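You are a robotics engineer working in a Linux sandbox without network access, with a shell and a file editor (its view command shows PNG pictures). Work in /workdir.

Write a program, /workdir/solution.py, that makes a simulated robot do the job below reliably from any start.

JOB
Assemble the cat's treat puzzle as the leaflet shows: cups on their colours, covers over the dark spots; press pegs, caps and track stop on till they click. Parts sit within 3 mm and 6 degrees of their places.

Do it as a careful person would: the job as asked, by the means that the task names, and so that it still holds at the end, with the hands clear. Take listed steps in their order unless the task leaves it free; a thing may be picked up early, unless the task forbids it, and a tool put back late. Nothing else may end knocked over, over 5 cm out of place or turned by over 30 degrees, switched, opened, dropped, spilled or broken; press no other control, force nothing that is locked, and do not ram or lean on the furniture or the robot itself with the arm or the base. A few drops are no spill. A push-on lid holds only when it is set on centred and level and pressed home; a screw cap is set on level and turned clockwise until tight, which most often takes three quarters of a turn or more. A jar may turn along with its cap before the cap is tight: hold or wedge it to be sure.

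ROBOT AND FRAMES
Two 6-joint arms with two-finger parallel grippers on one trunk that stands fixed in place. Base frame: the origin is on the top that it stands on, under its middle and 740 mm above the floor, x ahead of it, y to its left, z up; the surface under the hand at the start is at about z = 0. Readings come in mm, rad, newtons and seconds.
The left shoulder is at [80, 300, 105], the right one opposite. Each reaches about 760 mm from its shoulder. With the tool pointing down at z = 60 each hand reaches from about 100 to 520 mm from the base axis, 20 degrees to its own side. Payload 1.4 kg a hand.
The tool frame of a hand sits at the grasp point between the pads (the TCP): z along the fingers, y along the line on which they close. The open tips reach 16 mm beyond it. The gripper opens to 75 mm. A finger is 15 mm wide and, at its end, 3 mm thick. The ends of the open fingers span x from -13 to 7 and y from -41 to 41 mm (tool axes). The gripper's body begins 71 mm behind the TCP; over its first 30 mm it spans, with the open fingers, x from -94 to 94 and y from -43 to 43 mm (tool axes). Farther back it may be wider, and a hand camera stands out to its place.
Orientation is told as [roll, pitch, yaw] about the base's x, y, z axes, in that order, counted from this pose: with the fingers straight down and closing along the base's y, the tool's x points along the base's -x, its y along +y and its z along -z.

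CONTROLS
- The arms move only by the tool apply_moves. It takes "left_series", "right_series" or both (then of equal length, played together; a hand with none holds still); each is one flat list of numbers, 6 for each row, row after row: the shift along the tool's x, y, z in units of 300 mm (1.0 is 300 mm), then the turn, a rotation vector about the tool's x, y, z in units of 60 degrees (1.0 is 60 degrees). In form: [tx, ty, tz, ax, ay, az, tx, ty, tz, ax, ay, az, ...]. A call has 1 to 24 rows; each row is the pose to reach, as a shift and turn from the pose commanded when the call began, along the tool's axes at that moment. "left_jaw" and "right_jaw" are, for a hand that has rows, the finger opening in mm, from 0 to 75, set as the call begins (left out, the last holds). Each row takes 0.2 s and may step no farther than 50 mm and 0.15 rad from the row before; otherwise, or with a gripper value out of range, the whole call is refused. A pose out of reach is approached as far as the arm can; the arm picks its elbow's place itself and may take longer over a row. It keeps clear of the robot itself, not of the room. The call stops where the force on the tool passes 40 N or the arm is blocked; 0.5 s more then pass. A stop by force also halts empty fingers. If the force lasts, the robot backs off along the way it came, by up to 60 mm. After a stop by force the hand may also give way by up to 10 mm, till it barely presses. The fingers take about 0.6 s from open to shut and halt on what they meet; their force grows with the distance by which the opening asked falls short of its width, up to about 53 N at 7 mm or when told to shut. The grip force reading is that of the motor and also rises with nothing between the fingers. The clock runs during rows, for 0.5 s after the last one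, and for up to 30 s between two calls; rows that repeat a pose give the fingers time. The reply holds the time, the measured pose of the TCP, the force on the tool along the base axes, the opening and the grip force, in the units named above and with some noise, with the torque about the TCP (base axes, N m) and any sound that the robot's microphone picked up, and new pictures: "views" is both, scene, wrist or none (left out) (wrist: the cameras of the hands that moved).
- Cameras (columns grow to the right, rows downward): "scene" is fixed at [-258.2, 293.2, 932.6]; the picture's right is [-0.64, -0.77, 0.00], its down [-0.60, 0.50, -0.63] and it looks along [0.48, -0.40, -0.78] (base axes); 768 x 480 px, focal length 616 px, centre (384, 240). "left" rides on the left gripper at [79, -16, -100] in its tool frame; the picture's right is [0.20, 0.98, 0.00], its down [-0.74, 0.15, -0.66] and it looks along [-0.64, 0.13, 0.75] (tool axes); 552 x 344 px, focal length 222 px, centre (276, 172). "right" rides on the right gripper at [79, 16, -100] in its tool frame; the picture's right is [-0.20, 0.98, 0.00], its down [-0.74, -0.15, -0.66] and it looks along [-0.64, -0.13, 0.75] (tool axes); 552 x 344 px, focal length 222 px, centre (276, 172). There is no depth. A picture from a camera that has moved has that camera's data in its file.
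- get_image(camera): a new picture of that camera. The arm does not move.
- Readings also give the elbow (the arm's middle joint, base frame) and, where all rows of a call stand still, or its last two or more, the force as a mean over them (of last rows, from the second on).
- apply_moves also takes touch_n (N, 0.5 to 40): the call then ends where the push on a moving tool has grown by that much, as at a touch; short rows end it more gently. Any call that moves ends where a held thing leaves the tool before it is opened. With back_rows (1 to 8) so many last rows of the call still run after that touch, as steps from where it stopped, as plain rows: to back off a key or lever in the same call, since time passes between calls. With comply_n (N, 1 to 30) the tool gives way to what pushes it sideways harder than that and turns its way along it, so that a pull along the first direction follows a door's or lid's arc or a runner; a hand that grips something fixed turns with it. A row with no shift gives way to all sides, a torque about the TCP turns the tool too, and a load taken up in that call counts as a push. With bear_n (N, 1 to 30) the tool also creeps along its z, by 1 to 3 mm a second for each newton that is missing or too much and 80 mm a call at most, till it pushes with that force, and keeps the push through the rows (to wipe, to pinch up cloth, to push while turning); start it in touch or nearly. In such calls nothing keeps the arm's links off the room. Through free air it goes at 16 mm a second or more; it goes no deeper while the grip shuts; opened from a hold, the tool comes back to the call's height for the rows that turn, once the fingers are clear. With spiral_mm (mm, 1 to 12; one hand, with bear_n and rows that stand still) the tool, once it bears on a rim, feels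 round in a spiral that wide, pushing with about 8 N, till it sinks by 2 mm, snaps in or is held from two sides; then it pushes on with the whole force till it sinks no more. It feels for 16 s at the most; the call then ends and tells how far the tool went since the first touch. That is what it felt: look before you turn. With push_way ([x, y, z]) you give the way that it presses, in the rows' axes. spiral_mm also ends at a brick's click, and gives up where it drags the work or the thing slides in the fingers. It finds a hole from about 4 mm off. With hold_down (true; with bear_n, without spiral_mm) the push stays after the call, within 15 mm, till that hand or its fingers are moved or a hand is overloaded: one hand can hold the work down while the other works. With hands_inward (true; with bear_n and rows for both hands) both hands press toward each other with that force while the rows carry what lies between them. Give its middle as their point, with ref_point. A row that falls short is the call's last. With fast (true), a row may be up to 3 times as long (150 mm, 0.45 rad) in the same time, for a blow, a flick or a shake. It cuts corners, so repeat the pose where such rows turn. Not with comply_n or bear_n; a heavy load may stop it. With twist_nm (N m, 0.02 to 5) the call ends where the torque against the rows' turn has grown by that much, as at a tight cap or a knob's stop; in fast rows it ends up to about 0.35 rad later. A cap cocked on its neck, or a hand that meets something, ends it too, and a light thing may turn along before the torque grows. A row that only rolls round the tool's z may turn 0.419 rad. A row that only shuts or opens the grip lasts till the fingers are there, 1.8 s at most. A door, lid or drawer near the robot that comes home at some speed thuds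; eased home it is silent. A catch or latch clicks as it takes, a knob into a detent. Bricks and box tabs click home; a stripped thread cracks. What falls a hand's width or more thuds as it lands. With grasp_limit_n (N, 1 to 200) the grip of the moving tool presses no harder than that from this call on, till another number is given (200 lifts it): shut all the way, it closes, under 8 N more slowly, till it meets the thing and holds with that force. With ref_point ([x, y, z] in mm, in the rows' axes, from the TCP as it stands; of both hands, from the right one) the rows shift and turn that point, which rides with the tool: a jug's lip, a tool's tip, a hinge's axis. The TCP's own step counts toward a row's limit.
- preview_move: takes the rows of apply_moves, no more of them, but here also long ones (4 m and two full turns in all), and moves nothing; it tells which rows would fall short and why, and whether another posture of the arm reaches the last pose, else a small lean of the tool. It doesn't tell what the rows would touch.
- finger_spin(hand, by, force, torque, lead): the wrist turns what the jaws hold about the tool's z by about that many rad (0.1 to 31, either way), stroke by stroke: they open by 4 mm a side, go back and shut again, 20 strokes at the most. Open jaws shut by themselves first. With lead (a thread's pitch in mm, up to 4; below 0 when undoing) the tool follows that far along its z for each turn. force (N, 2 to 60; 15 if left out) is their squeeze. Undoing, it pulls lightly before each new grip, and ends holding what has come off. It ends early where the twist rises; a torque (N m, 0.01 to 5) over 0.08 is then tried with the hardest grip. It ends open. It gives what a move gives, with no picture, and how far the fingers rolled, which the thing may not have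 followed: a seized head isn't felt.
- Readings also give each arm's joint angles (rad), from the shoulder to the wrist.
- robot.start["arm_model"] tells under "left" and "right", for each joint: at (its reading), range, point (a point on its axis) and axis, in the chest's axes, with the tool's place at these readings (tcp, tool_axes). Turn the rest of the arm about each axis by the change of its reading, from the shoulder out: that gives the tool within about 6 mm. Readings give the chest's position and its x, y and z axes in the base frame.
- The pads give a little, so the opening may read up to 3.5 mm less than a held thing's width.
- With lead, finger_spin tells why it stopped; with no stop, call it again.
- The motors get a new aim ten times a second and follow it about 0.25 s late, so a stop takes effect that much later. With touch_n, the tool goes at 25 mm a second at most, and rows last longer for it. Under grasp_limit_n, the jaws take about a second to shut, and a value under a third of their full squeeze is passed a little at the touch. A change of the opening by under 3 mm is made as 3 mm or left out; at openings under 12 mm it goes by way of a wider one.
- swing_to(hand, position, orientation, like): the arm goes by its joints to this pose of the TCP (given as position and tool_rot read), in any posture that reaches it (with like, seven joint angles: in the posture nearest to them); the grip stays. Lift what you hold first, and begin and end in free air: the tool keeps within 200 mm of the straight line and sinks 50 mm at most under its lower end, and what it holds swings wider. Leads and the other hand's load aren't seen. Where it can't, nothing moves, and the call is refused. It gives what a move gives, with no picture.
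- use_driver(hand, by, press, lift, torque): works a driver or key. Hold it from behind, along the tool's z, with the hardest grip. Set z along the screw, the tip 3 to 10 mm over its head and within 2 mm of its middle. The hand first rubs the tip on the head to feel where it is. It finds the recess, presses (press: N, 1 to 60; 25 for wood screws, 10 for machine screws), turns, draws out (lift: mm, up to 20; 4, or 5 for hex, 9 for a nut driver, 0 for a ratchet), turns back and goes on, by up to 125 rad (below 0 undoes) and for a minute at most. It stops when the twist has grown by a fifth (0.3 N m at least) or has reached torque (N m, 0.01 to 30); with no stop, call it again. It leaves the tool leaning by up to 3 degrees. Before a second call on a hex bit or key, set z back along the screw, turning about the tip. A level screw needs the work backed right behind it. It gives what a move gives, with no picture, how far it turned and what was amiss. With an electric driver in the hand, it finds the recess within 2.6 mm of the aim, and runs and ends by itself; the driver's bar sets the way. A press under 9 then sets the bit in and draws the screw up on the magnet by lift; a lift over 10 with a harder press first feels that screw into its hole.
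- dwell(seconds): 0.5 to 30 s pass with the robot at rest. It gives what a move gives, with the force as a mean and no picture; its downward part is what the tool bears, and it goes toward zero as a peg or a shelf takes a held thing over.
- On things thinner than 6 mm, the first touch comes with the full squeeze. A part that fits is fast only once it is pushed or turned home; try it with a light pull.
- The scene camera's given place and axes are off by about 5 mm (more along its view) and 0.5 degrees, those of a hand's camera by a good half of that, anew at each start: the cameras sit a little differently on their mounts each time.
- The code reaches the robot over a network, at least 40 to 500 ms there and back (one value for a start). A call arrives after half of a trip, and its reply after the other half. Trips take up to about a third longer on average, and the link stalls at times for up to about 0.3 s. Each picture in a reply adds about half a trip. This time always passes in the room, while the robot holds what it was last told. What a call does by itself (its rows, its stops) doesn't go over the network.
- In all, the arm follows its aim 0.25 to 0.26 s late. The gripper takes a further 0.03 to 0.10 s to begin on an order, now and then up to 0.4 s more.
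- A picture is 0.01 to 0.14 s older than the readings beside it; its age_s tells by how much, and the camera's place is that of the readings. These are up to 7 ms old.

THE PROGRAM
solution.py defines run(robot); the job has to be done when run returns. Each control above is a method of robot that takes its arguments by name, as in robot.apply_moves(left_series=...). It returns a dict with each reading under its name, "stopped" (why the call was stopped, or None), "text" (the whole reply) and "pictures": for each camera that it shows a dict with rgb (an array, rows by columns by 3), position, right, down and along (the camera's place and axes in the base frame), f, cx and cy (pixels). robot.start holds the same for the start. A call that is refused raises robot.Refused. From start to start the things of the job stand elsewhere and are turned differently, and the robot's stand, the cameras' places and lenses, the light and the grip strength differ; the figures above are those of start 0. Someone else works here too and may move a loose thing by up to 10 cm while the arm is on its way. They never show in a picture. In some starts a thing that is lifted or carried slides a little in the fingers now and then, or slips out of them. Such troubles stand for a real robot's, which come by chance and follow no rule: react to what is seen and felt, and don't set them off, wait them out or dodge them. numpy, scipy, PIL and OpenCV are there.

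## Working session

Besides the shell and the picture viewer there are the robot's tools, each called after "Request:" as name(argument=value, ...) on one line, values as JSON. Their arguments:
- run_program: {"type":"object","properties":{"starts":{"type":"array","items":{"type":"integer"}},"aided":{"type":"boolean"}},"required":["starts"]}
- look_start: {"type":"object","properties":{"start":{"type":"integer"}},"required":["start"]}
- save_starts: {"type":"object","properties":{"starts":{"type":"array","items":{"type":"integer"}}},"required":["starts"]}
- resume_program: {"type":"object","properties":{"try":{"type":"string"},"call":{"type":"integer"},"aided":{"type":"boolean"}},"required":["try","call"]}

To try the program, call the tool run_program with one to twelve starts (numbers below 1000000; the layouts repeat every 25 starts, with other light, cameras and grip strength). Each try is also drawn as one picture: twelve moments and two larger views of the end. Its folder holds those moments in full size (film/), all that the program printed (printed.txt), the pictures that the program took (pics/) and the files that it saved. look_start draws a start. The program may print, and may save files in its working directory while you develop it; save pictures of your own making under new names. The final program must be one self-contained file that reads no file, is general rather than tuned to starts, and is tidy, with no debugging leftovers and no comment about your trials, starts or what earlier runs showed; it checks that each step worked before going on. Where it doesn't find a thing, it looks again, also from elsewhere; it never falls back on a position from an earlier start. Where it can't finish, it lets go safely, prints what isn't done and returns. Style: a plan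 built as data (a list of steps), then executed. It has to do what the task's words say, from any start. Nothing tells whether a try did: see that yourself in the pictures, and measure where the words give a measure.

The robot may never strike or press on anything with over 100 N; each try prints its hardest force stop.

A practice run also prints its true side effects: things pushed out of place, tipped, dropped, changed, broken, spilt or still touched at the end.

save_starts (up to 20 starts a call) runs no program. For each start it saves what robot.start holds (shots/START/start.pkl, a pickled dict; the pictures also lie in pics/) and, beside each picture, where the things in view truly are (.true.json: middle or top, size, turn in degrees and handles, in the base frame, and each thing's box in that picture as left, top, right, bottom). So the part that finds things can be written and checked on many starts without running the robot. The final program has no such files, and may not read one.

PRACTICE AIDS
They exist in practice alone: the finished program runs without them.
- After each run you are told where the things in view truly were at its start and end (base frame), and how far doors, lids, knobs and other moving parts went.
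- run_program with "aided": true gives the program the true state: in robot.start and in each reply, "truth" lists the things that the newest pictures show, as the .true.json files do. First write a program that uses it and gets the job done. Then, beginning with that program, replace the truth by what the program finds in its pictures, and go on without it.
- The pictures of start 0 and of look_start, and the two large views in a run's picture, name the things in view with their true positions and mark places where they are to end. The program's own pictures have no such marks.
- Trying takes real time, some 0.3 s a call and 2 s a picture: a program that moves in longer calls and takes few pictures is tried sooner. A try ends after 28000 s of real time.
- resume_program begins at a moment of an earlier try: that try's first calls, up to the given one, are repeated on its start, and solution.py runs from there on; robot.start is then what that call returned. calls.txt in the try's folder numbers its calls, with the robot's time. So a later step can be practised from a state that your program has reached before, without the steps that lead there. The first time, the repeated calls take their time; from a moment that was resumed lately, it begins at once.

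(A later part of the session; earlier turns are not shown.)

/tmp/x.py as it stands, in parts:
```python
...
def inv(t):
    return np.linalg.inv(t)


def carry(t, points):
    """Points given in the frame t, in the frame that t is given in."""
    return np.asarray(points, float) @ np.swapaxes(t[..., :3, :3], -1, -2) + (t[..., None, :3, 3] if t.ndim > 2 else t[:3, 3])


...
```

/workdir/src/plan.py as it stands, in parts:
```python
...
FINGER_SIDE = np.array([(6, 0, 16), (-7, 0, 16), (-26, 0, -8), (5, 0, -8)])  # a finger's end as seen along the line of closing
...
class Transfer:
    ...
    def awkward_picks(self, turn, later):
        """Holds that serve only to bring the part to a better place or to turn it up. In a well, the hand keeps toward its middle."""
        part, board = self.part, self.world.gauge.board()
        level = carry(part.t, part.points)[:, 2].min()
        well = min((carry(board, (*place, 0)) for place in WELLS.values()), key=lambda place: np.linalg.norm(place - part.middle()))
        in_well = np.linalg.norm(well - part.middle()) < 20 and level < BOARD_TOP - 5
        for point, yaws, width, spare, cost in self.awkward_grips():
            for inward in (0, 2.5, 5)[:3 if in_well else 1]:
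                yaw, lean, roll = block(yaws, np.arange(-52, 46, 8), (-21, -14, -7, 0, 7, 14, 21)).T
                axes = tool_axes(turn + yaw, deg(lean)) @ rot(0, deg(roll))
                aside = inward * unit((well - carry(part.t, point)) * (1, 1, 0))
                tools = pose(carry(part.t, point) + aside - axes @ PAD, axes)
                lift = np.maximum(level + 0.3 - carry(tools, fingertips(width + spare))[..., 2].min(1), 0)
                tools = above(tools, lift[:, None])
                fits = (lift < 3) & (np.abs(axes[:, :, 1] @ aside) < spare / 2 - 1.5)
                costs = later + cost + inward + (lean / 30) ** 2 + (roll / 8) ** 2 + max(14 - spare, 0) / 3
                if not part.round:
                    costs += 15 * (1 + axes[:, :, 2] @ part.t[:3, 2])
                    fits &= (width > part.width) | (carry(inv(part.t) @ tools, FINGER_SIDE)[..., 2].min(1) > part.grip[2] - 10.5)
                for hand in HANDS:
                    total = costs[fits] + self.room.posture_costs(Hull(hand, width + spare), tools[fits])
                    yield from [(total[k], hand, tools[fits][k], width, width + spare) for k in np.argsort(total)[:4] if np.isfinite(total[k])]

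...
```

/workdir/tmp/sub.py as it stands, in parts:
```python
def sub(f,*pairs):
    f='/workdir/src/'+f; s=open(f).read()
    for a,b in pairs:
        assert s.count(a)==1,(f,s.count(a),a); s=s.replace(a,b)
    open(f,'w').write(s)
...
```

```bash
cd /workdir; cat src/world.py src/handle.py
```

```text
from find import *

# ---------------------------------------------------------------- what is known of the table
PARKED = np.array([0.0, -0.35, 1.25, 1.2, 0.0, 0.0])
KINDS = {  # where the fingers hold it, its width there, its length, the squeeze (N), and how many turns look alike
    "slider": ((0, 0, 22.5), 18, 32, 200, 2), "stop": ((0, 0, 30), 20, 42, 200, 24), "cover": ((44, 0, 17), 13.6, 26, 200, 1),
    "cap": ((0, 0, 8), 22, 18, 200, 24), "peg": ((0, 0, 21), 17.3, 37, 200, 24), "cup": ((0, 0, 33), 44, 44, 30, 24)}
TIPPED = {  # the other ways in which it can lie: its tilt, and its turn about its own axis before that, in degrees
    "slider": [(113, 90), (124, 0), (90, 0), (180, 0)], "stop": [(90, 0), (180, 0)], "cover": [(120, 90), (120, -90), (161, 180)],
    "cap": [(90, 0), (180, 0)], "peg": [(94, 0), (180, 0)], "cup": [(90, 0), (180, 0)]}


class Part:
    """A part: its pose `t` in the base frame, or in the board's frame once it is mounted."""

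    def __init__(self, kind, colour, t=None):
        self.kind, self.colour, self.t = kind, colour, t
        self.shapes = part_shapes(kind, colour)
        self.points = np.concatenate([s.points for s in self.shapes])
        self.centre = (self.points.min(0) + self.points.max(0)) / 2
        self.edges = [Shape(self.points, None)] if kind == "cap" else [Shape(s.points, None) for s in self.shapes]
        self.marks = [CUP_MOUTH] * (kind == "cup")
        self.edges += self.marks
        grip, self.width, self.length, self.squeeze, self.symmetry = KINDS[kind]
        self.grip, self.round = np.array(grip, float), self.symmetry == 24
        self.mounted = self.lost = self.fallen = False
        self.goal, self.failures, self.misses, self.views = None, 0, 0, []

    def middle(self):
        return carry(self.t, self.centre)

    def resting(self, place, yaw, tilt, level=0.0, spin=0.0):
        """Its pose on a level surface with the grip point over `place`, tipped by `tilt` toward `yaw`."""
        tipped = rot(1, tilt) @ rot(2, spin)
        axes, height = rot(2, yaw) @ tipped, level - ((self.points - self.grip) @ tipped[2]).min()
        place = np.asarray(place, float)[..., :2]
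        return pose(np.concatenate([place, np.full(place.shape[:-1] + (1,), height)], -1) - axes @ self.grip, axes)

    def rests(self, fallen, level):
        """The poses in which it may lie on a surface. Pegs and the stop may always be on their side."""
        ways = [(0, 0)] + TIPPED[self.kind][:None if fallen else self.kind in ("peg", "stop")]
        return [self.resting((0, 0), k * np.pi / 12, deg(tilt), level, deg(spin))
                for tilt, spin in ways for k in range(24 if tilt % 180 else 24 // self.symmetry)]


def in_own_axes(t, shift, turn, pivot=None):
    """A covariance in the pose's own axes, from standard deviations along the outer axes and about them (through a pivot)."""
    axes = np.kron(np.eye(2), t[:3, :3])
    if pivot is not None:
        axes[3:, :3] = np.cross(np.eye(3), t[:3, 3] - pivot) @ t[:3, :3]
    return axes.T @ np.diag(np.r_[np.broadcast_to(shift, 3), np.broadcast_to(turn, 3)] ** 2) @ axes


class World:
    def __init__(self, robot):
        self.robot = robot
        self.gauge = Gauge(robot.start)
        self.arms = {hand: Arm(robot, hand, self.gauge) for hand in HANDS}
        self.parts = []
        self.leaflet = []
        self.blocked = []

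    def loose(self, colour=None):
        return [part for part in self.parts if not part.mounted and colour in (None, part.colour)]

    def leaflet_bodies(self):
        """The leaning leaflet as steps, with a margin."""
        return [carry(t, block((z * 0.53 - 22, 200), (-222, 222), (z + 10,))) for z in range(0, 270, 10) for t in self.leaflet]

    def levels_at(self, place):
        """The heights of the surfaces that a part with its middle at this place may lie on."""
        u, v, _ = carry(inv(self.gauge.board()), place)
        outside, from_well = max(abs(u) - 180, abs(v) - 100), min(np.hypot(u - x, v - y) for x, y in WELLS.values())
        return [level for level, may in ((0.0, outside > 0), (BOARD_TOP, outside < 6), (WELL_FLOOR, from_well < 18)) if may]

    def in_place(self, part, t, picture):
        """The edges of a part at the pose t on the board, above the board's top; what stands before it is masked in the picture."""
        eye = inv(picture.stance.camera()) @ self.gauge.board()
        far = np.linalg.norm(carry(eye @ t, part.centre))
        bodies = [carry(eye @ p.t, s.points) for p in self.parts if p.mounted and p is not part for s in p.shapes]
        masks = [b for b in bodies if np.linalg.norm(b.mean(0)) < far - 10]
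        edges = [Shape(np.maximum(s.points, (-99, -99, -t[2, 3])), s.colour, solid=s.solid) for s in part.edges]
        if part.kind == "stop":
            masks.append(carry(eye, lathe([(12.5, 0)], STOP_HOLE)))
        if part.kind == "slider" and t[2, 3] < 4:
            masks += [carry(eye, rail) for rail in RAILS]
            edges = [Shape(edges[1].points * (1, 1, 0) + (0, 0, 12), None, solid=False), edges[2],
                     Shape(block((-22, 22), (-11.5, 11.5), (0, 12)), None, solid=False, weight=0.5)]
        picture.blind = picture.blind | picture.cover(masks)
        return edges

    def gripper_mask(self, picture, hand, opening):
        tool = inv(self.gauge.mount(hand))
        return cv2.dilate(picture.cover([carry(tool, s.points) for s in gripper_shapes(opening)]), np.ones((5, 5), np.uint8))

    def picture(self, arm, held=()):
        """The hand's newest picture, with the gripper and what it holds masked out."""
        if arm.hand not in arm.reply["pictures"]:
            arm.stay(look=True)
        picture = Picture(arm.reply["pictures"][arm.hand])
        picture.stance = arm.stance()
        tool = inv(self.gauge.mount(arm.hand))
        picture.blind = self.gripper_mask(picture, arm.hand, arm.opening)
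        picture.hidden = cv2.dilate(picture.blind | picture.cover([carry(tool, points) for points in held]), np.ones((7, 7), np.uint8))
        return picture

    def sight_fingers(self, arm, picture):
        """Learn where the camera sits from where it sees the fingers."""
        def model(x):
            return inv(self.gauge.mount(arm.hand, x))

        guess, slope = self.gauge.expect(model)
        spread = slope @ self.gauge.cov @ slope.T
        fit = fit_outline(picture, gripper_shapes(arm.opening), guess, spread, (10, 6, 4, 2.5, 2), hidden=0 * picture.hidden, noise=2.5)
        if fit.share > 0.55:
            self.gauge.learn(model, guess, spread, fit)
        return fit

    def fit_board(self, picture, reach=0):
        """Fit the board's outline in a hand's picture; with a reach (pixels), it may lie that far off."""
        def model(x):
            return inv(picture.stance.camera(x)) @ self.gauge.board(x)

        shapes = BOARD + [Shape(carry(p.t, s.points), p.colour, weight=0) for p in self.parts if p.mounted for s in p.shapes]
        guess, slope = self.gauge.expect(model)
        spread = slope @ self.gauge.cov @ slope.T
        if reach == np.inf:
            camera = picture.stance.camera()
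            _, x, y, yaw = match_board(picture, camera, self.gauge.x[-1] + deg(np.arange(-12, 13, 3)))
            fit = fit_outline(picture, shapes, guess, spread, (12, 9, 6, 4, 2.5, 2), inv(camera) @ pose((x, y, BOARD_TOP), rot(2, yaw)))
        elif reach:
            start = slide_onto_edges(picture, shapes, guess, reach, turns=deg([-4, -2, 0, 2, 4]))
            fit = fit_outline(picture, shapes, guess, spread, (9, 6, 4, 2.5, 2), start)
        else:
            fit = fit_outline(picture, shapes, guess, spread)
        marks = fit.borne_out[fit.owners < len(BOARD) - len(RAILS) - 1]
        fit.lesson = (model, guess, spread)
        fit.trusted = fit.agree >= 60 and (fit.share > 0.45 or marks.sum() > 30 + 0.45 * len(marks)) or fit.agree >= 30 and fit.share > 0.8
        return fit

    def sight_board(self, picture, reach=0):
        fit = self.fit_board(picture, reach)
        if fit.trusted:
            self.gauge.learn(*fit.lesson, fit)
        return fit

    def sight_part(self, picture, shapes, t, doubt, reach=0):
        """Fit a part's shapes near the pose t (base frame); `doubt` is that pose's covariance."""
        def model(x):
            return inv(picture.stance.camera(x)) @ t

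        guess, slope = self.gauge.expect(model)
        spread = slope @ self.gauge.cov @ slope.T + doubt
        start = slide_onto_edges(picture, shapes, guess, reach, picture.blind) if reach else guess
        fit = fit_outline(picture, shapes, guess, spread, (5, 3, 2, 2), start, picture.blind)
        fit.pose = picture.stance.camera() @ fit.t
        return fit

    def sight_lying(self, picture, shapes, t, shift, reach=0):
        """Fit a part that lies flat, about `shift` from the pose t."""
        return self.sight_part(picture, shapes, t, in_own_axes(t, (shift, shift, 0.25), (0.003, 0.003, 0.2)), reach)

    def sight_propped(self, picture, part, shapes, t):
        """Fits of a part that may be raised or tilted from the pose t."""
        middle = carry(t, part.centre)
        for turn in (np.eye(3), *rot(0, (-0.4, 0.4)), *rot(1, (-0.4, 0.4))):
            start = pose(middle, turn) @ pose(-middle) @ t
            yield self.sight_part(picture, shapes, start, in_own_axes(start, 6, 0.2, middle), 6)

    def bear_out(self, part, fit, pictures):
        """Refine a fit in several pictures in turn; its share is then the mean over them."""
        shares = []
        for picture in pictures * 2:
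            fit = self.sight_part(picture, part.edges, fit.pose, fit.cov * 4, 3)
            shares.append(fit.share * (picture.coloured(part.edges, fit.t, part.colour) > 0.25))
        fit.share = np.mean(shares[len(pictures):])
        return fit
from plan import *

# ---------------------------------------------------------------- taking, carrying and setting down
UPWARD = np.array([0.0, 0.0, 1.0])


class Trouble(Exception):
    """Something did not go as planned; the step is begun anew from what is seen then."""


class Shifted(Trouble):
    """The part has moved in the fingers, and its new pose there is known."""


class BoardLost(Trouble):
    """The hand's camera does not find the board where it was."""


class Hands:
    """Moves of the two arms, one at a time, and the part that is in hand.

    Its pose in the tool's frame is `taken` as it was picked up, `sits` after its last slip, `held` as the newest picture has it."""

    def __init__(self, world):
        self.world, self.gauge = world, world.gauge
        self.arm = self.part = self.taken = self.sits = self.held = self.width = None
        self.detour = 0

    def held_bodies(self):
        return [carry(self.held, s.points) for s in self.part.shapes] if self.part else []

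    def look(self):
        return self.world.picture(self.arm, self.held_bodies())

    def use(self, hand, room):
        if self.arm is not None and self.arm.hand != hand:
            self.travel(PARKED, room, look=False)
            self.world.arms[hand].synced = False
        self.arm = self.world.arms[hand]

    def travel(self, goal, room, jaw=None, look=True):
        """Go to these joint angles by a clear way."""
        arm = self.arm
        if not arm.synced:
            arm.sync()
        path = room.route(Hull(arm.hand, jaw or arm.opening, self.held_bodies()), arm.q, goal, self.detour)
        if path is None:
            self.detour = 0
            raise Trouble("no clear way")
        arm.follow(path, rest=int(look), look=look, jaw=jaw)
        self.check_hold()
        self.detour = (self.detour + 1) * arm.halted
        if arm.halted:
            raise Trouble("the arm was stopped on its way")

    def go(self, tool, room, jaw=None):
        goal = self.gauge.joints(self.arm.hand, tool)
        if self.gauge.margin(self.arm.hand, goal) < 0.005:
            raise Trouble("out of reach")
        self.travel(goal, room, jaw)

    def slide(self, tool, speed=14, look=False, **options):
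        """Go straight to a tool pose, as far as the joints allow."""
        path = self.arm.line(tool)
        path = path[:np.r_[self.gauge.margin(self.arm.hand, path) > 0, False].argmin()]
        if len(path):
            self.arm.follow(path, speed, rest=int(look), look=look, **options)
        self.check_hold()

    def let_go(self):
        if not self.part.mounted:
            self.part.t = self.arm.tool @ self.held
        self.part = None

    def check_hold(self):
        if self.part and self.arm.opening < self.width / 2:
            self.part.lost = not self.part.mounted
            self.let_go()
            raise Trouble("the part slipped out")

    def touch_down(self, tool, point):
        """Come down past a tool pose till something stops the hand; gives the height above that pose, or None."""
        for depth in (4.5, 9, 14):
            self.arm.nudge(shifted(tool, -depth * UPWARD), point, rows=4, free=False)
            height = -self.arm.miss(tool, point)[2]
            if height > 2.3 - depth:
                return height
        return None

    def feel_table(self, tool):
        """Set the open fingertips on the table at this tool pose, to learn its true height."""
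        arm = self.arm
        tips = fingertips(arm.opening)
        level = shifted(tool, -carry(tool, tips)[:, 2].min() * UPWARD)
        self.slide(above(level, 4))
        felt = self.touch_down(level, PAD)
        stance, tip = arm.stance(), pose(tips[carry(arm.tool, tips)[:, 2].argmin()])
        height = (arm.tool @ tip)[2, 3]
        dbg("table at %.1f" % height)  #D
        if felt is None or height > 5:
            raise Trouble("the table is not where it should be")
        self.gauge.learn_place(lambda x: stance.tool(x) @ tip, UPWARD[None], -0.2, 0.4)

    def grasp(self, part, t, hold, width):
        """Come down on a part at the pose t and shut the fingers. `hold` is the tool's pose on it."""
        arm, tool, opening = self.arm, t @ hold, self.arm.jaw
        part.views.clear()
        self.slide(tool, 10)
        if arm.halted or arm.settle(tool, PAD, within=1.5, tries=2) > 3 and arm.settle(tool, PAD, within=3, tries=2) > 4:
            dbg("miss", arm.miss(tool, PAD))  #D
            raise Trouble("the hand did not get down to the part")
        squeeze = min(part.squeeze, 25) if rest_of(t) == SIDE else part.squeeze
        arm.stay(3 if squeeze > 60 else 7, jaw=0, grasp_limit_n=squeeze)
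        for _ in range(3):
            if arm.reply[arm.hand + "_grip_force"] < 0.7 * min(squeeze, 40):
                arm.stay(3)
        held, self.width = inv(arm.tool) @ t, arm.opening
        dbg("grasp", (inv(tool) @ arm.tool)[:3, 3], "opening", arm.opening, arm.reply[arm.hand + "_grip_force"])  #D
        if not width - 6 < arm.opening < width + 3:
            part.misses += arm.opening < width / 2
            arm.stay(3, jaw=opening, grasp_limit_n=200)
            raise Trouble("the fingers did not close on the part")
        endwise = width > part.width
        pinch = carry(held, (*part.grip[:2], part.length / 2 if endwise else carry(inv(held), PAD)[2]))
        kept = (1, 0, 1) if not endwise else (0, 1, 0) if abs(held[1, 2]) > 0.96 else (1, 1, 1)
        squared = Rotation.align_vectors([held[:3, 2] * kept], [held[:3, 2]])[0].as_matrix()
        held = pose(pinch * (1, 0, 1), squared) @ pose(-pinch) @ held
        held = turned_to(held, (0, 1, 0)) if part.round and not endwise else held
        self.part, self.taken, self.sits, self.held, part.misses = part, held, held, held, 0

    def pick_up(self, part, hold, width, picture):
        """Grasp and lift a part that the picture shows; for a low one, the table's height is felt first."""
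        if part.middle()[2] < 14 and part.round:
            self.feel_table(part.t @ hold)
            part.t = self.world.sight_part(picture, part.shapes, part.t, in_own_axes(part.t, (3, 3, 0.1), (0.003, 0.003, 0.05))).pose
        self.grasp(part, part.t, hold, width)
        self.slide(above(part.t @ hold, RISE), look=True)
        self.sight_held(self.look(), slack=1.0)
        self.taken = self.sits = self.held

    def sight_held(self, picture, edges=None, slack=0.5, search=True):
        """Refine the pose of the part in hand, and search for it if it is not there; True if it has moved in the fingers."""
        part, eye = self.part, inv(self.gauge.mount(self.arm.hand))
        edges = edges or part.edges

        def fit_near(held, slide, swing, start=None):
            spread = in_own_axes(held, (slide, 0.3, slide), (0.008, swing, 0.02), PAD)
            return fit_outline(picture, edges, eye @ held, spread, (3, 2, 2), start, picture.blind)

        sat, before = self.sits, self.held
        near = fit_near(sat, slack, 0.01)
        if search and sat is not self.taken and (first := fit_near(self.taken, slack, 0.01)).share > near.share - 0.05:
            near, self.sits = first, self.taken
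        fit = near
        for swing in deg([0, -8, 8, -17, 17, -28, 28, -40, 40, -55, 55] * search):
            margin = 0.2 if swing and fit is near else 0.1
            if fit.share + margin < 1:
                held = pose(PAD, rot(1, swing)) @ pose(-PAD) @ self.sits
                other = fit_near(held, 4, 0.08 if swing else 0.01, slide_onto_edges(picture, edges, eye @ held, 12, picture.blind))
                if other.share > max(0.72, fit.share + margin) and other.agree > max(18 if swing else 11, fit.agree + 2):
                    fit = other
        dbg_held(self, picture, edges, near, fit)  #D
        self.held = inv(eye) @ fit.t
        if fit is not near:
            self.sits = self.held
        return self.sits is not sat and np.linalg.norm(carry(self.held, part.points) - carry(before, part.points), axis=1).max() > 3

    def release(self, clear=13):
        """Let go of the part where it is, and rise."""
        arm = self.arm
        self.let_go()
        arm.stay(2, jaw=self.width + clear + 2, grasp_limit_n=200)
        for _ in range(3):
            if arm.opening < arm.jaw - 2:
                arm.stay(2)
        self.slide(above(arm.tool, RISE), look=True)

    def set_down(self, t, room):
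        """Put the part in hand on the table at the pose t."""
        part = self.part
        self.go(above(t @ inv(self.held), RISE * 0.7), room)
        if self.sight_held(self.look()):
            raise Shifted("the part has shifted in the fingers")
        tool = t @ inv(self.held)
        self.slide(shifted(tool, 3 * UPWARD), 10)
        height = self.touch_down(tool, PAD)
        dbg("down at", height)  #D
        if height is not None and height > 9:
            self.world.blocked.append(carry(t, part.grip))
            raise Trouble("the place is not free")
        self.release()
        rest = rest_of(part.t) * part.round
        tilt = rest * 90 + 4 * (rest == SIDE and part.kind == "peg")
        part.t = part.resting(carry(part.t, part.grip), np.arctan2(*part.t[1::-1, 2 if rest == SIDE else 0]) + np.pi * (rest == OVER), deg(tilt))
```

```bash
cd /workdir; cat tmp/t4.py; cat tmp/sub.py; cat tmp/d.sh; cat tmp/fin.py; sed -n 24,130p src/spot.py
```

```text
"picks and puts for tipped parts and parts in wells"
from rc import *
J=state('030_start45',int(sorted(glob.glob('/workdir/runs/030_start45/s/*'))[6][-8:-4])); refresh(J); W=J.world; B=W.gauge.board()
def show(P,tag):
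    W.parts.append(P); t0=time.time(); T=Transfer(W,P,goals_of(P)); O=T.picks(); s='%s n=%d'%(tag,len(O))
    if O:
        c,h,tool,w,op=min(O,key=lambda o:o[0]); s+=' cost %.0f %s lean %s w %.0f/%.0f'%(c,h,np.degrees(np.arcsin(tool[2,:2])).round().tolist(),w,op)
        U=T.puts(h,inv(tool)@P.t)
        if U: c,fin,t=min(U,key=lambda o:o[0]); s+=' -> put %.0f %s tilt %.0f lean %.0f'%(c,fin,np.degrees(np.arccos(t[2,2])),np.degrees(np.arcsin((t@inv(P.t)@tool)[2,0])))
    print(s,'%.0fs'%(time.time()-t0)); W.parts.pop()
rng=np.random.default_rng(int(sys.argv[1]))
if sys.argv[1]=='0':
  for kind,col in(('cover','purple'),('slider','teal')):
    for tilt,spin in TIPPED[kind]:
        for k in range(3):
            P=Part(kind,col); y=rng.uniform(0,6.28); P.t=P.resting((300,-600),y,deg(tilt),0,deg(spin)); show(P,f'{kind} {tilt} {spin} yaw {np.degrees(y):.0f}')
else:
  for kind,col,tilt,off in(('cap','white',90,8.5),('cap','white',0,11),('peg','orange',94,4.5),('peg','orange',0,13),('stop','black',90,0)):
    for k in range(4):
        P=Part(kind,col); y=rng.uniform(0,6.28); a=y+np.pi/2 if kind=='peg' else rng.uniform(0,6.28); t=P.resting((0,0),y,deg(tilt),16)
        P.t=shifted(t,(carry(B,(*WELLS['green'],0))+off*np.array([np.cos(a),np.sin(a),0])-carry(t,P.centre))*(1,1,0)); show(P,f'{kind} {tilt} rel {np.degrees(a-y)%180:.0f}')
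def sub(f,*pairs):
    f='/workdir/src/'+f; s=open(f).read()
    for a,b in pairs:
        assert s.count(a)==1,(f,s.count(a),a); s=s.replace(a,b)
    open(f,'w').write(s)
def cut(f,a,b,new):
    f='/workdir/src/'+f; s=open(f).read(); i=s.index(a); j=s.index(b,i) if b else len(s)
    open(f,'w').write(s[:i]+new+s[j:])
#!/bin/bash
# d.sh RUN a b [exclude-regex]
awk -v a=$2 -v b=$3 '$1>=a && $1<=b' /workdir/runs/$1/dbg.txt | grep -v "${4:-XXXX}" | sed 's/\[ */[/g; s/  */ /g; s/ \]/]/g; s/np.float64//g' | cut -c1-${W:-150}
"fin.py RUN-prefix: last true errors of each goal (aided runs)"
from cl import *
from job import PLAN,Part,KIND_OF
import glob,re
for d in sorted(glob.glob('/workdir/runs/'+sys.argv[1]+'*')):
    run=d.split('/')[-1]; C=calls(run); B=None; last={}
    for n,c in C.items():
        T=c['o'].get('truth') or []
        for t in T:
            if 'board' in t['name']: B=pose((*t['centre'][:2],30),rot(2,deg(t['yaw']))); by=t['yaw']
        for name,col,place,_,_ in PLAN:
            k=KIND_OF[col]; P=Part(k,col); g=np.add(place,(23*(k=='cover'),0,P.length/2))
            for t in T:
                if k in t['name'] and B is not None:
                    e=carry(inv(B),t['centre'])-g
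                    if np.linalg.norm(e[:2])<15: last[name]=(e,(t['yaw']-by+90)%180-90 if not P.round else t['tilt'])
    out=[]
    for name,(e,a) in last.items():
        if np.linalg.norm(e[:2])>1.9 or abs(e[2])>1.2 or abs(a)>2.5: out.append(f'{name} {e} {a}')
    s=open(d+'/dbg.txt').read()
    print(run,len(last),'calls',len(C),'aimed',s.count('aimed'),'troubles',s.count('TROUBLE'),'|',' ; '.join(out))


def behind(picture, camera, boxes):
    """Which pixels look at one of the boxes."""
    rays = picture.rays(np.stack(np.meshgrid(np.arange(0.5, picture.width, 2), np.arange(0.5, picture.height, 2)), -1)).astype(np.float32)
    hit = np.zeros(rays.shape[:2], bool)
    for t, half in boxes:
        local = inv(t) @ camera
        ways = rays @ local[:3, :3].T.astype(np.float32) + 1e-9
        ends = [(side * np.array(half) - local[:3, 3]).astype(np.float32) / ways for side in (-1, 1)]
        hit |= np.maximum(np.minimum(*ends).max(-1), 0) < np.maximum(*ends).min(-1)
    return cv2.resize(hit.astype(np.uint8), (picture.width, picture.height), interpolation=cv2.INTER_NEAREST)


def on_plane(picture, camera, pixel, height):
    way = camera[:3, :3] @ picture.rays(pixel)
    return camera[:3, 3] + way * (height - camera[2, 3]) / min(way[2], -1e-3)


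def colour_mask(picture, colour, hidden):
    """The pixels that may belong to a part of this colour; white and black are judged against their surroundings."""
    if colour not in ("white", "black"):
        return (likeness(picture.hsv, colour) > 0.4) & (hidden == 0)
    value = picture.hsv[..., 2]
    grey = cv2.inpaint(cv2.resize((value * 255).astype(np.uint8), None, fx=0.25, fy=0.25), hidden[::4, ::4], 2, cv2.INPAINT_TELEA)
    ratio = value * 255 / (cv2.resize(cv2.medianBlur(grey, 25), value.shape[::-1]) + 1.0)
    if colour == "white":
        mask = (ratio > 1.1) & (picture.hsv[..., 1] < 0.33)
    else:
        mask = (ratio < 0.55) & (picture.hsv[..., 1] * value < 0.1)
    return cv2.morphologyEx((mask & (hidden == 0)).astype(np.uint8), cv2.MORPH_OPEN, np.ones((3, 3), np.uint8)) > 0


def overlap(picture, part, seen_at, blob, hidden, corner):
    """How well the part's shadow image covers a blob in a window, and how far the blob's middle lies from its middle."""
    drawn = np.zeros(blob.shape, np.uint8)
    for shape in part.shapes:
        if shape.solid:
            pixels = picture.hull(carry(seen_at, shape.points))[1] - corner
            cv2.fillConvexPoly(drawn, np.round(pixels * 8).astype(np.int32), 1, shift=3)
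    whole = drawn.sum()
    drawn = (drawn > 0) & (hidden == 0)
    if drawn.sum() < max(0.45 * whole, 8):
        return 0.0, np.zeros(2)
    return (drawn & blob).sum() / (drawn | blob).sum(), (np.argwhere(blob).mean(0) - np.argwhere(drawn).mean(0))[::-1]


def ways_to_lie(world, picture, part, pixel, fallen):
    """The poses in which a part may lie whose middle shows at this pixel, each with the level that it lies on."""
    camera = picture.stance.camera()
    for level in (0.0, BOARD_TOP, WELL_FLOOR)[:3 if fallen else 1]:
        for t in part.rests(fallen, level):
            middle = carry(t, part.centre)
            place = on_plane(picture, camera, pixel, middle[2])
            if not fallen or level in world.levels_at(place):
                yield shifted(t, place - middle), level


def board_masks(world, picture, colour, marked):
    """The pixels of mounted parts and, if `marked`, of the board's marks in this colour; and those that show plain wood."""
    eye = inv(picture.stance.camera()) @ world.gauge.board()

    def cover(bodies):
        return cv2.dilate(picture.cover([carry(eye, points) for points in bodies]), np.ones((5, 5), np.uint8)) > 0

    mounted = [carry(p.t, s.points) for p in world.parts if p.mounted and (p.kind, colour) != ("cover", "white") for s in p.shapes]
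    marks = [s.points for s in BOARD if marked and s.colour == {"black": "brown"}.get(colour, colour)]
    board = cover([BOARD[0].points])
    bare = board & ~cover([s.points for s in BOARD[1:]] + mounted) & (picture.hidden == 0)
    hue, sat, val = np.moveaxis(picture.hsv - (np.median(picture.hsv[bare], 0) if bare.sum() > 200 else 999), -1, 0)
    return cover(mounted + marks), board & (np.abs(hue) < 4.5) & (sat > -0.13) & (val > -0.3)


def match_blob(world, picture, part, blob, hidden, corner, fallen):
    """Give the part the pose that best explains a blob in a window of the picture, and rate it; False if none does."""
    camera, tries = picture.stance.camera(), []
    pixel = np.argwhere(blob).mean(0)[::-1] + corner
    for t, level in ways_to_lie(world, picture, part, pixel, fallen):
        middle, off = carry(t, part.centre), overlap(picture, part, inv(camera) @ t, blob, hidden, corner)[1]
        t = shifted(t, on_plane(picture, camera, pixel + off, middle[2]) - middle)
        tries.append((overlap(picture, part, inv(camera) @ t, blob, hidden, corner)[0], t, level))
    tries.sort(key=lambda o: -o[0])
    options = []
    for score, t, level in tries[:4]:
        if score > max(0.4, tries[0][0] - 0.1):
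            options.append((world.sight_lying(picture, part.shapes, t, 5), 1.0, level))
            options += [(fit, 0.75, level) for fit in world.sight_propped(picture, part, part.shapes + part.marks, t)] if level else []
    if options:
        fit, trust, level = max(options, key=lambda o: o[1] * o[0].agree * o[0].share)
        match = overlap(picture, part, fit.t, blob, hidden, corner)[0]
        part.t, part.far, part.views = fit.pose, np.linalg.norm(carry(fit.t, part.centre)), [picture] * fallen
        part.worth = ramp(match, 0.3 if part.kind == "cup" else 0.4, 0.8) * ramp(fit.share, 0.3, 0.8)
        part.worth = trust * ramp(part.worth, 0.3, 1) if level else part.worth
    return bool(options)


def spot(world, picture, colours, fallen=False):
    """The loose parts of these colours that a picture shows; with `fallen`, in any way of lying and on the board too."""
    camera, board = picture.stance.camera(), world.gauge.board()
    boxes = scenery(world, picture.stance.hand, picture.stance.joints())
    boxes += [] if fallen else [(board @ pose((0, 0, -14)), (184, 104, 18)), (board @ pose((-88, TRACK, 5)), (94, 32, 8))]
    hidden, found = (picture.hidden | behind(picture, camera, boxes)) > 0, []
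    for colour, marked in [(colour, True) for colour in colours] + [(colour, False) for colour in colours if fallen and colour in WELLS]:
        alike, wood = board_masks(world, picture, colour, marked) if fallen else (np.False_, np.False_)
        mask = colour_mask(picture, colour, (hidden | alike).astype(np.uint8)) & ~wood
        count, labels, stats, middles = cv2.connectedComponentsWithStats(cv2.morphologyEx(mask.astype(np.uint8), cv2.MORPH_CLOSE, np.ones((3, 3), np.uint8)))
        unseen, labels = np.pad(hidden | alike, 60, constant_values=True), np.pad(labels, 60)
```

```bash
cd /workdir; cat src/survey.py src/fitting.py
```

```text
from handle import *

# ---------------------------------------------------------------- looking round
LANDMARKS = np.array([(*place, 0) for place in [*WELLS.values(), *POSTS, STOP_HOLE, PINS[0], (-170, TRACK), (-83, TRACK), (145, -70)]])


class Survey:
    """Views of the table from the hands' cameras, and how often each patch of it has been seen."""

    def __init__(self, hands):
        self.hands, self.world, self.gauge = hands, hands.world, hands.gauge
        self.views = []
        self.random = np.random.default_rng(0)

    def lay_out(self):
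        """The patches of the table where a loose part may lie."""
        cells = block(np.arange(0, 700, 30.0), self.gauge.x[-2] + np.arange(-630, 631, 30.0), (10,))
        self.cells = cells[Room(self.world).height(cells, 0) < 45]
        self.seen = np.zeros(len(self.cells))

    def in_sight(self, hand, cameras, points):
        """From 0 to 1 for each camera pose and point: how well the point shows there."""
        lens = Picture(self.world.robot.start["pictures"][hand])
        mask = self.world.gripper_mask(lens, hand, 75)
        seen_at = carry(inv(cameras), points)
        pixels, far = lens.project(seen_at), np.linalg.norm(seen_at, axis=-1)
        steep = (cameras[:, None, 2, 3] - points[:, 2]) / far
        return lens.inside(pixels, 14) * (lens.at(mask, pixels) == 0) * (seen_at[..., 2] > 0) * ramp(far, 560, 380) * ramp(steep, 0.35, 0.65)

    def stands(self, hand, room):
        """Postures from which a hand's camera looks down on the table."""
        q = self.random.uniform((-2.0, -0.7, 0.7, -0.4, -0.7, -1.95), (2.0, 1.2, 2.6, 1.43, 0.7, 1.95), (16000, 6))
        tools, mount = self.gauge.tool(hand, q), self.gauge.mount(hand)
        q = q[(tools[:, 2, 3] > 95) & (tools[:, 2, 3] < 280) & (tools[:, 2, :3] @ mount[:3, 2] < -0.55) & (tools[:, 2, 2] < -0.6)]
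        below, nearby, gap = room.clearance(Hull(hand, 75), q)
        q = q[(below > 15) & (nearby > 5) & (gap > 35)]
        return q, self.gauge.tool(hand, q) @ mount

    def view(self, q, room, reach=0):
        hands = self.hands
        hands.travel(q, room, jaw=75)
        picture = hands.look()
        fit = self.world.sight_board(picture, reach)
        self.views.append(picture)
        self.seen += self.in_sight(hands.arm.hand, picture.stance.camera()[None], self.cells)[0]
        return picture, fit

    def calibrate(self, hand, room):
        """Look at the board from postures that differ as much as they can."""
        self.hands.use(hand, room)
        q, cameras = self.stands(hand, room)
        shows = self.in_sight(hand, cameras, carry(self.gauge.board(), LANDMARKS)).mean(1)
        covers = self.in_sight(hand, cameras, self.cells)
        novelty, good = np.full(len(q), 1.0), 0
        for _ in range(12):
            worth = ramp(shows / shows.max(), 0.15, 0.75) * novelty * (1 + covers @ 0.3 ** self.seen / 150) if good > 1 else shows * np.minimum(novelty, 0.6)
            k = worth.argmax()
            novelty = np.minimum(novelty if good else 9, np.linalg.norm((q - q[k]) * (1, 1.5, 1, 1, 1, 0.5), axis=1))
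            picture, fit = self.view(q[k], room, np.inf if good < 1 else 0 if fit.trusted else 15)
            dbg(hand, "cal", fit.agree, fit.seen)  #D
            good += fit.trusted
            if good <= 2:
                self.world.sight_fingers(self.hands.arm, picture)
            if good == 6:
                return
        raise Trouble("the board was not seen well enough")

    def sweep(self, hand, room, wanted, least):
        """Take the view that shows most of the wanted patches, if it shows enough of them."""
        q, cameras = self.stands(hand, room)
        worth = self.in_sight(hand, cameras, self.cells) @ wanted
        if worth.max() < least:
            return None
        self.hands.use(hand, room)
        return self.view(q[worth.argmax()], room)[0]

    def find_board(self):
        """A first fix from the scene camera; the leaflet may stand anywhere behind the board."""
        scene = Picture(self.world.robot.start["pictures"]["scene"])
        yaw = match_board(scene, scene.place, deg(np.arange(0, 360, 8)))[3]
        self.gauge.set_board(*match_board(scene, scene.place, yaw + deg(np.arange(-6, 7, 2)))[1:])
        self.lay_out()
        self.world.leaflet = [pose((505, self.gauge.x[-2] + side, 0)) for side in (-130, 130)]

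    def find_board_again(self):
        """Get the arm out of the way, and see in the scene camera whether the board has been moved."""
        self.hands.travel(PARKED, Room(self.world, floor=70), look=False)
        scene = Picture(self.world.robot.get_image(camera="scene")["pictures"]["scene"])
        place = match_board(scene, scene.place, self.gauge.x[-1] + deg(np.arange(-45, 46, 3)))[1:]
        dbg("board again", place)  #D
        if np.linalg.norm((place - self.gauge.x[-3:]) * (1, 1, 180)) > 25:
            self.gauge.set_board(*place)

    def find_leaflet(self, room):
        sheet = carry(pose((545, self.gauge.x[-2], 0), rot(1, deg(28))), block((0,), (-180, -60, 60, 180), (30, 110, 190)))

        def shows(picture):
            seen_at = carry(inv(picture.stance.camera()), sheet)
            pixels = picture.project(seen_at)
            return (picture.inside(pixels) & (picture.at(picture.hidden, pixels) == 0) & (seen_at[:, 2] > 50)).sum()

        q, cameras = self.stands(self.hands.arm.hand, room)
        seen_at = carry(inv(cameras), sheet)
        self.view(q[(self.views[-1].inside(self.views[-1].project(seen_at), 10) & (seen_at[..., 1] < 0)).sum(1).argmax()], room)
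        self.hands.travel(PARKED, room, look=False)
        scene = Picture(self.world.robot.get_image(camera="scene")["pictures"]["scene"])
        views = [(p, p.stance.camera()) for p in sorted(self.views, key=shows)[-3:]] + [(scene, scene.place)]
        leaflet, match = match_leaflet(views, self.gauge.x[-2])
        dbg("leaflet", leaflet[:2, 3], match)  #D
        if match > 0.35:
            self.world.leaflet = [leaflet]

    def take_stock(self, counts):
        """Calibrate both arms on the board, look over the whole table and list the parts, `counts` of each colour."""
        self.find_board()
        room = Room(self.world, floor=55)
        hands = sorted(HANDS, key=lambda hand: -abs(ARM_BASE[hand][1] - self.gauge.x[-2]))
        self.hands.use(hands[1], room)
        for hand in hands:
            self.calibrate(hand, room)
            for _ in range(5):
                if self.sweep(hand, room, ramp(self.seen, 1.4, 0.3), 14) is None:
                    break
        self.find_leaflet(room)
        sightings = [part for picture in self.views for part in spot(self.world, picture, counts)]
        for colour, count in counts.items():
            self.world.parts += [p for p in tally(sightings, colour, self.world.parts)[:count] if p.worth > 0.3 or p.kind == "cup"]
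        dbg_stock(self)  #D
        self.views.clear()

    def search(self, colour, near, refuted):
        """Look for a part that is not where it should be: round that place first, then everywhere."""
        world, room = self.world, Room(self.world, floor=55)
        self.lay_out()
        pictures, sightings = [self.hands.look()], []
        others = [p for p in world.loose() if not p.lost]
        for radius, enough in ((220, 0.8), (220, 1.8), (2000, 0.8), (2000, 1.8)):
            for hand in sorted(HANDS, key=lambda hand: hand != self.hands.arm.hand):
                for _ in range(6):
                    sightings += [p for picture in pictures for p in spot(world, picture, [colour], fallen=True)]
                    found = [p for p in tally(sightings, colour, others) if all(np.linalg.norm(p.middle() - place) > 12 for place in refuted)]
                    dbg("search", colour, [(p.middle().round(), round(p.worth, 2)) for p in found[:3]])  #D
                    if found and found[0].worth > (0.7 if enough < 1 else 0.35):
                        return found[0]
                    wanted = (self.seen < enough) * (np.linalg.norm((self.cells - near)[:, :2], axis=1) < radius)
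                    picture = self.sweep(hand, room, wanted, 5)
                    pictures = [picture] if picture else []
                    self.views.clear()
                    if not pictures:
                        break
        return None
from survey import *

# ---------------------------------------------------------------- putting a part into its place on the board
FLEX = 0.135  # mm that the arm bends for each newton, unseen by its readings


class Fitter:
    """Ways to mount the part in hand. Each takes the part's goal, a pose in the board's frame."""

    def __init__(self, hands):
        self.hands, self.world, self.gauge = hands, hands.world, hands.gauge
        self.bias = np.zeros(3)

    def on_board(self):
        """The pose of the part in hand in the board's frame."""
        return shifted(inv(self.gauge.board()) @ self.hands.arm.tool @ self.hands.held, self.bias)

    def place(self, goal):
        """Where the part is, from its goal along the board's axes."""
        return (self.on_board() - goal)[:3, 3]

    def tool_for(self, goal, offset):
        return self.gauge.board() @ shifted(goal, offset - self.bias) @ inv(self.hands.held)

    def learn_height(self, above):
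        """Take in a touch that came this much early. A camera errs mostly along its line of sight."""
        sight = (self.on_board() - inv(self.gauge.board()) @ self.hands.arm.stance().camera())[:3, 3]
        self.bias = self.bias - 0.6 * np.clip(above, -4, 4) * unit(sight) / min(unit(sight)[2], -0.6)

    def look(self, search=True):
        """See anew where the board lies and how the part sits in the fingers."""
        hands = self.hands
        picture = hands.look()
        moved = hands.part and hands.sight_held(picture, self.world.in_place(hands.part, self.on_board(), picture), search=search)
        for doubt, reach in ((0.5, 0), (6, 20), (50, np.inf)):
            self.gauge.loosen_board(doubt)
            fit = self.world.sight_board(picture, reach)
            dbg_board(self, picture, fit, reach)  #D
            if fit.trusted and moved:
                raise Shifted("the part has shifted in the fingers")
            if fit.trusted:
                return picture
        raise BoardLost("the board is not in sight")

    def hover(self, goal, offset, room):
        self.bias, self.hands.arm.clicks = np.zeros(3), 0
        for _ in range(2):
            self.hands.go(self.tool_for(goal, offset), room)
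            self.look()
            if np.linalg.norm(self.place(goal) - offset) < 12:
                break

    def sink(self, goal, mouth, seat):
        """Let the part bear lightly on its place and stir it where it sticks; True once it has come down to its seat."""
        arm, point = self.hands.arm, self.hands.held[:3, 3]
        arm.dip(point, self.place(goal)[2] - mouth + 5.5)
        level, deep, stirred = mouth, seat + 1 + 0.15 * (mouth - seat), False
        for _ in range(10):
            self.hands.check_hold()
            height = self.place(goal)[2]
            dbg("  sink", self.place(goal), "stirred" * stirred, dbg_true(self))  #D
            if arm.clicks or height < deep:
                return True
            if height < level - 2.2:
                level, stirred = height, False
                arm.nudge(shifted(arm.tool, -min(height - seat + 4, 8) * UPWARD), point, rows=3, free=False)
            elif not stirred and not arm.halted:
                stirred, firm = True, seat > 0 and height < seat + 6.5
                deep = max(deep, height - 1.6) if firm else deep
                arm.stir(point, 4.5, 12 * firm)
            else:
                break
        if level == mouth:
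            self.learn_height(height - mouth + 0.8)
        return False

    def ways_in(self, goal, mouth, seat):
        """Try the likeliest spots, and yield when the part goes in. It meets the board `mouth` above its goal and sinks to `seat`."""
        hands, arm = self.hands, self.hands.arm
        spots = block(*[np.arange(-5, 5.1, 0.4)] * 2, (0,))
        caught = ramp(np.linalg.norm(spots[:, None] - spots, axis=-1), 2.2, 0.4)
        odds = np.exp(-np.linalg.norm(spots, axis=1) / 0.7)
        for _ in range(8):
            spot = spots[(caught @ odds).argmax()]
            for _ in range(3):
                hands.slide(self.tool_for(goal, spot + (0, 0, mouth + 3.5)), 10, look=True)
                self.look()
                off, tilt = self.place(goal) - spot, np.arccos(min(self.on_board()[2, 2], 1))
                if 1.2 < off[2] - mouth < 7 and np.linalg.norm(off[:2]) < 4 and tilt < deg(2.5):
                    break
            arm.trim(hands.held[:3, 3], carry(self.gauge.board(), goal[:3, 3] - self.bias + spot + (0, 0, mouth - 0.5)))
            dbg("aimed", spot[:2], self.place(goal), "tilt", np.degrees(tilt), "bias", self.bias)  #D
            if self.sink(goal, mouth, seat):
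                if not arm.clicks:
                    self.look(search=False)
                off = self.place(goal)
                dbg("in", off, dbg_true(self))  #D
                if arm.clicks or (np.linalg.norm(off[:2]) < 4 and off[2] < mouth - 1.5 * (seat == 0)):
                    yield
            odds *= 1 - 0.8 * caught[(caught @ odds).argmax()]
            arm.dip(hands.held[:3, 3], min(self.place(goal)[2] - mouth, 0) - 3)
        raise Trouble("the part found no way in")

    def press(self, goal):
        """Push the part down harder and harder, till it clicks or has gone too far; then ease off."""
        arm = self.hands.arm
        give, force = arm.give(self.hands.held[:3, 3]), 0
        for stronger in (12, 19, 25, 30, 35, 39, 43):
            if arm.clicks or arm.halted or self.place(goal)[2] < -4 - 1.3 * FLEX * force or arm.reply[arm.hand + "_ft_force"][2] > 35:
                break
            arm.send(arm.centred() + give * np.linspace(force, stronger, 3)[1:, None], free=False)
            force = stronger
            dbg("press", force, self.place(goal), arm.reply[arm.hand + "_ft_force"], arm.clicks, dbg_true(self))  #D
        if force:
            arm.send([arm.centred() - give * force / 8] * 2, free=False)
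        return arm.clicks > 0

    def leave(self, part, t):
        """Let go of a part that should now have the pose t on the board; True if it is seen there or near by."""
        if self.hands.part:
            self.hands.release(9)
        part.t, part.mounted, part.lost = t, True, False
        return self.inspect(part, self.look())

    def inspect(self, part, picture):
        """Fit a mounted part in a picture; False if it is not seen."""
        board, edges = self.gauge.board(), self.world.in_place(part, part.t, picture)
        rise, tilt = (3, 0.15) if part.marks else (0.4, 0.01)
        fit = self.world.sight_part(picture, edges, board @ part.t, in_own_axes(board @ part.t, (3, 3, rise), (tilt, tilt, 0.08)), 10)
        coloured = picture.coloured(edges, fit.t, part.colour)
        dbg_done(self, picture, part, fit, edges, coloured)  #D
        if fit.share < 0.4 or fit.agree < 15 or coloured < 0.4:
            return False
        part.t = inv(board) @ fit.pose
        return True

    def snap_on(self, goal, room, mouth, seat):
        """Set the part on its pin and press it home."""
        part = self.hands.part
        self.hover(goal, (0, 0, mouth + 18), room)
        for _ in self.ways_in(goal, mouth, seat):
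            if self.press(goal):
                break
        self.leave(part, goal)
        part.t = goal

    def drop_in(self, goal, room, mouth, lead=0):
        """Lower the part into a loose fit; a thinner pin may lead the way, from `lead` above the mouth. If it cocks, take it again."""
        hands, part = self.hands, self.hands.part
        self.hover(goal, (0, 0, mouth + lead + 15), room)
        if lead:
            hands.slide(self.tool_for(goal, (0, 0, mouth + lead + 3)), 10)
        next(self.ways_in(goal, mouth, 0))
        hands.touch_down(self.tool_for(goal, self.place(goal) * (1, 1, 0)), hands.held[:3, 3])
        tool, grip = hands.arm.tool, carry(hands.arm.tool @ hands.held, part.grip)
        if not self.leave(part, goal) or np.linalg.norm((part.t - goal) @ (0, 0, part.length, 1)) > 3.7:
            part.t, part.mounted = self.gauge.board() @ part.t, False
            hands.grasp(part, part.t, inv(part.t) @ shifted(tool, carry(part.t, part.grip) - grip), part.width)
            raise Trouble("the part is not seated")

    def slide_in(self, goal, room, entry):
        """Set the part on the board at `entry` along the track, and push it from there to its goal."""
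        hands, start = self.hands, entry - goal[0, 3]
        self.hover(goal, (start, 0, 22), room)
        hands.slide(self.tool_for(goal, (start, 0, 3)), 10)
        height = hands.touch_down(self.tool_for(goal, (start, 0, 0)), hands.held[:3, 3])
        dbg("slider down", height)  #D
        if height is None:
            raise Trouble("the board was not felt")
        self.learn_height(height + 0.3)
        self.slide_along(goal)

    def shove(self, goal, along, side=0.0, low=0.3):
        """Slide the part in hand over the board to a place, aiming `low` under its top, and see where it has got to."""
        self.hands.slide(self.tool_for(goal, (along, side, -low)), 6, look=True, free=False)
        self.look(search=False)
        dbg("shoved", along, side, self.place(goal), dbg_true(self))  #D
        return self.place(goal)

    def enter(self, goal):
        """Push a slider between the rails, making up for how the hand strays aside and upward; True once it is in."""
        mouth, lead = TRACK_MOUTH - goal[0, 3], 0.0
        for side, low in ((0, 0.8), (0, 1.8), (0, 3), (1.2, 3), (-1.2, 3)):
            if self.place(goal)[0] > mouth - 3.5 and not self.hands.arm.halted:
                if abs(self.shove(goal, mouth + 4, side + lead)[1] - side - lead) > 0.9:
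                    self.hands.arm.nudge(self.tool_for(goal, (mouth + 4, side + lead, -0.3)), self.hands.held[:3, 3], free=False)
                lead -= 0.6 * np.clip(self.shove(goal, mouth - 9, side + lead, low)[1] - side, -2, 2)
        return self.place(goal)[0] <= mouth - 3.5

    def slide_along(self, goal):
        """Push a slider along the track toward its goal in short strokes, as far as it goes freely, and leave it."""
        part, stuck, short, entered = self.hands.part, 0, 0, True
        with suppress(Trouble):
            entered = self.enter(goal)
            along = self.place(goal)[0] * entered
            while abs(along) > 0.9 and stuck < 2 and not self.hands.arm.halted:
                aim = along - np.clip(along, -20, 12 if along + goal[0, 3] > -5 or stuck >= 1 else 25)
                stuck += 0.05 + 0.6 * (abs(along) < 3)
                aim -= np.sign(along) * min(0.6 * short, 3) * (aim == 0)
                heading, along = np.sign(along), self.shove(goal, aim)[0]
                short = max(heading * (along - aim), 0)
                if short > 7:
                    stuck, short = stuck + 1, 0
                    along = self.shove(goal, along + 2 * heading)[0]
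        if not entered:
            part.mounted = False
            self.hands.slide(self.tool_for(goal, (TRACK_MOUTH + 9 - goal[0, 3], 0, 0)), 6, free=False)
            raise Trouble("the slider does not go between the rails")
        self.leave(part, shifted(goal, self.place(goal) * (1, 1, 0)))

    def swing(self, goal):
        """Turn a cover about its post to its goal, and leave it."""
        hands = self.hands
        hands.slide(self.tool_for(goal, (0, 0, 0)), 5, free=False)
        hands.arm.settle(self.tool_for(goal, (0, 0, 0)), PAD, within=1.0, tries=2, free=False)
        self.leave(hands.part, goal)
```

```bash
cd /workdir/tmp; cat > e1.py <<'E'
from sub import *
sub('plan.py',("""                    costs += 15 * (1 + axes[:, :, 2] @ part.t[:3, 2])
                    fits &= (width > part.width) | (carry(inv(part.t) @ tools, FINGER_SIDE)[..., 2].min(1) > part.grip[2] - 10.5)
""","""                    past_knob = part.grip[2] - 10.5 - carry(inv(part.t) @ tools, FINGER_SIDE)[..., 2].min(1)
                    costs += 15 * (1 + axes[:, :, 2] @ part.t[:3, 2]) + (width <= part.width) * (past_knob > 0) * (20 + 4 * past_knob)
"""))
E
python e1.py; python t4.py 0
```

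```text
cover 120 90 yaw 229 n=8 cost 56 right lean [20.0, 0.0] w 14/28 -> put 99 False tilt 50 lean -50 1s
cover 120 90 yaw 97 n=8 cost 123 right lean [-36.0, 0.0] w 14/28 -> put 95 False tilt 42 lean 42 1s
cover 120 90 yaw 15 n=8 cost 58 right lean [20.0, -7.0] w 14/28 -> put 99 False tilt 50 lean -50 1s
cover 120 -90 yaw 6 n=8 cost 58 right lean [20.0, -7.0] w 14/28 -> put 99 False tilt 50 lean -50 1s
cover 120 -90 yaw 293 n=8 cost 92 right lean [12.0, 21.0] w 14/23 -> put 103 False tilt 57 lean -50 1s
cover 120 -90 yaw 328 n=8 cost 87 right lean [12.0, -14.0] w 14/28 -> put 104 False tilt 58 lean -50 1s
cover 161 180 yaw 218 n=4 cost 63 right lean [-52.0, -4.0] w 34/46 -> put 109 False tilt 67 lean 42 1s
cover 161 180 yaw 262 n=4 cost 68 right lean [4.0, 0.0] w 34/46 -> put 137 False tilt 107 lean -50 1s
cover 161 180 yaw 196 n=4 cost 63 right lean [-44.0, 0.0] w 34/46 -> put 115 False tilt 75 lean 42 1s
slider 113 90 yaw 336 n=8 cost 59 right lean [12.0, -7.0] w 18/32 -> put 100 False tilt 51 lean -50 1s
slider 113 90 yaw 294 n=8 cost 65 right lean [12.0, 21.0] w 18/32 -> put 100 False tilt 50 lean -50 1s
slider 113 90 yaw 1 n=8 cost 57 right lean [12.0, -7.0] w 18/32 -> put 100 False tilt 51 lean -50 1s
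slider 124 0 yaw 309 n=8 cost 99 right lean [4.0, 0.0] w 18/32 -> put 111 False tilt 70 lean -50 1s
slider 124 0 yaw 12 n=8 cost 61 right lean [20.0, -13.0] w 18/32 -> put 101 False tilt 54 lean -50 1s
slider 124 0 yaw 263 n=8 cost 61 right lean [20.0, 13.0] w 18/32 -> put 101 False tilt 54 lean -50 1s
slider 90 0 yaw 63 n=8 cost 46 right lean [-36.0, 0.0] w 18/32 -> put 86 False tilt 12 lean 42 1s
slider 90 0 yaw 311 n=8 cost 54 right lean [4.0, 0.0] w 18/32 -> put 93 False tilt 36 lean -50 1s
slider 90 0 yaw 195 n=8 cost 45 right lean [-44.0, 0.0] w 18/32 -> put 85 False tilt 4 lean 42 1s
slider 180 0 yaw 108 n=4 cost 67 right lean [-44.0, 0.0] w 40/52 -> put 128 False tilt 94 lean 42 1s
slider 180 0 yaw 152 n=4 cost 66 right lean [-52.0, 0.0] w 40/52 -> put 122 False tilt 86 lean 42 1s
slider 180 0 yaw 10 n=4 cost 67 right lean [-44.0, 0.0] w 40/52 -> put 128 False tilt 94 lean 42 1s
```

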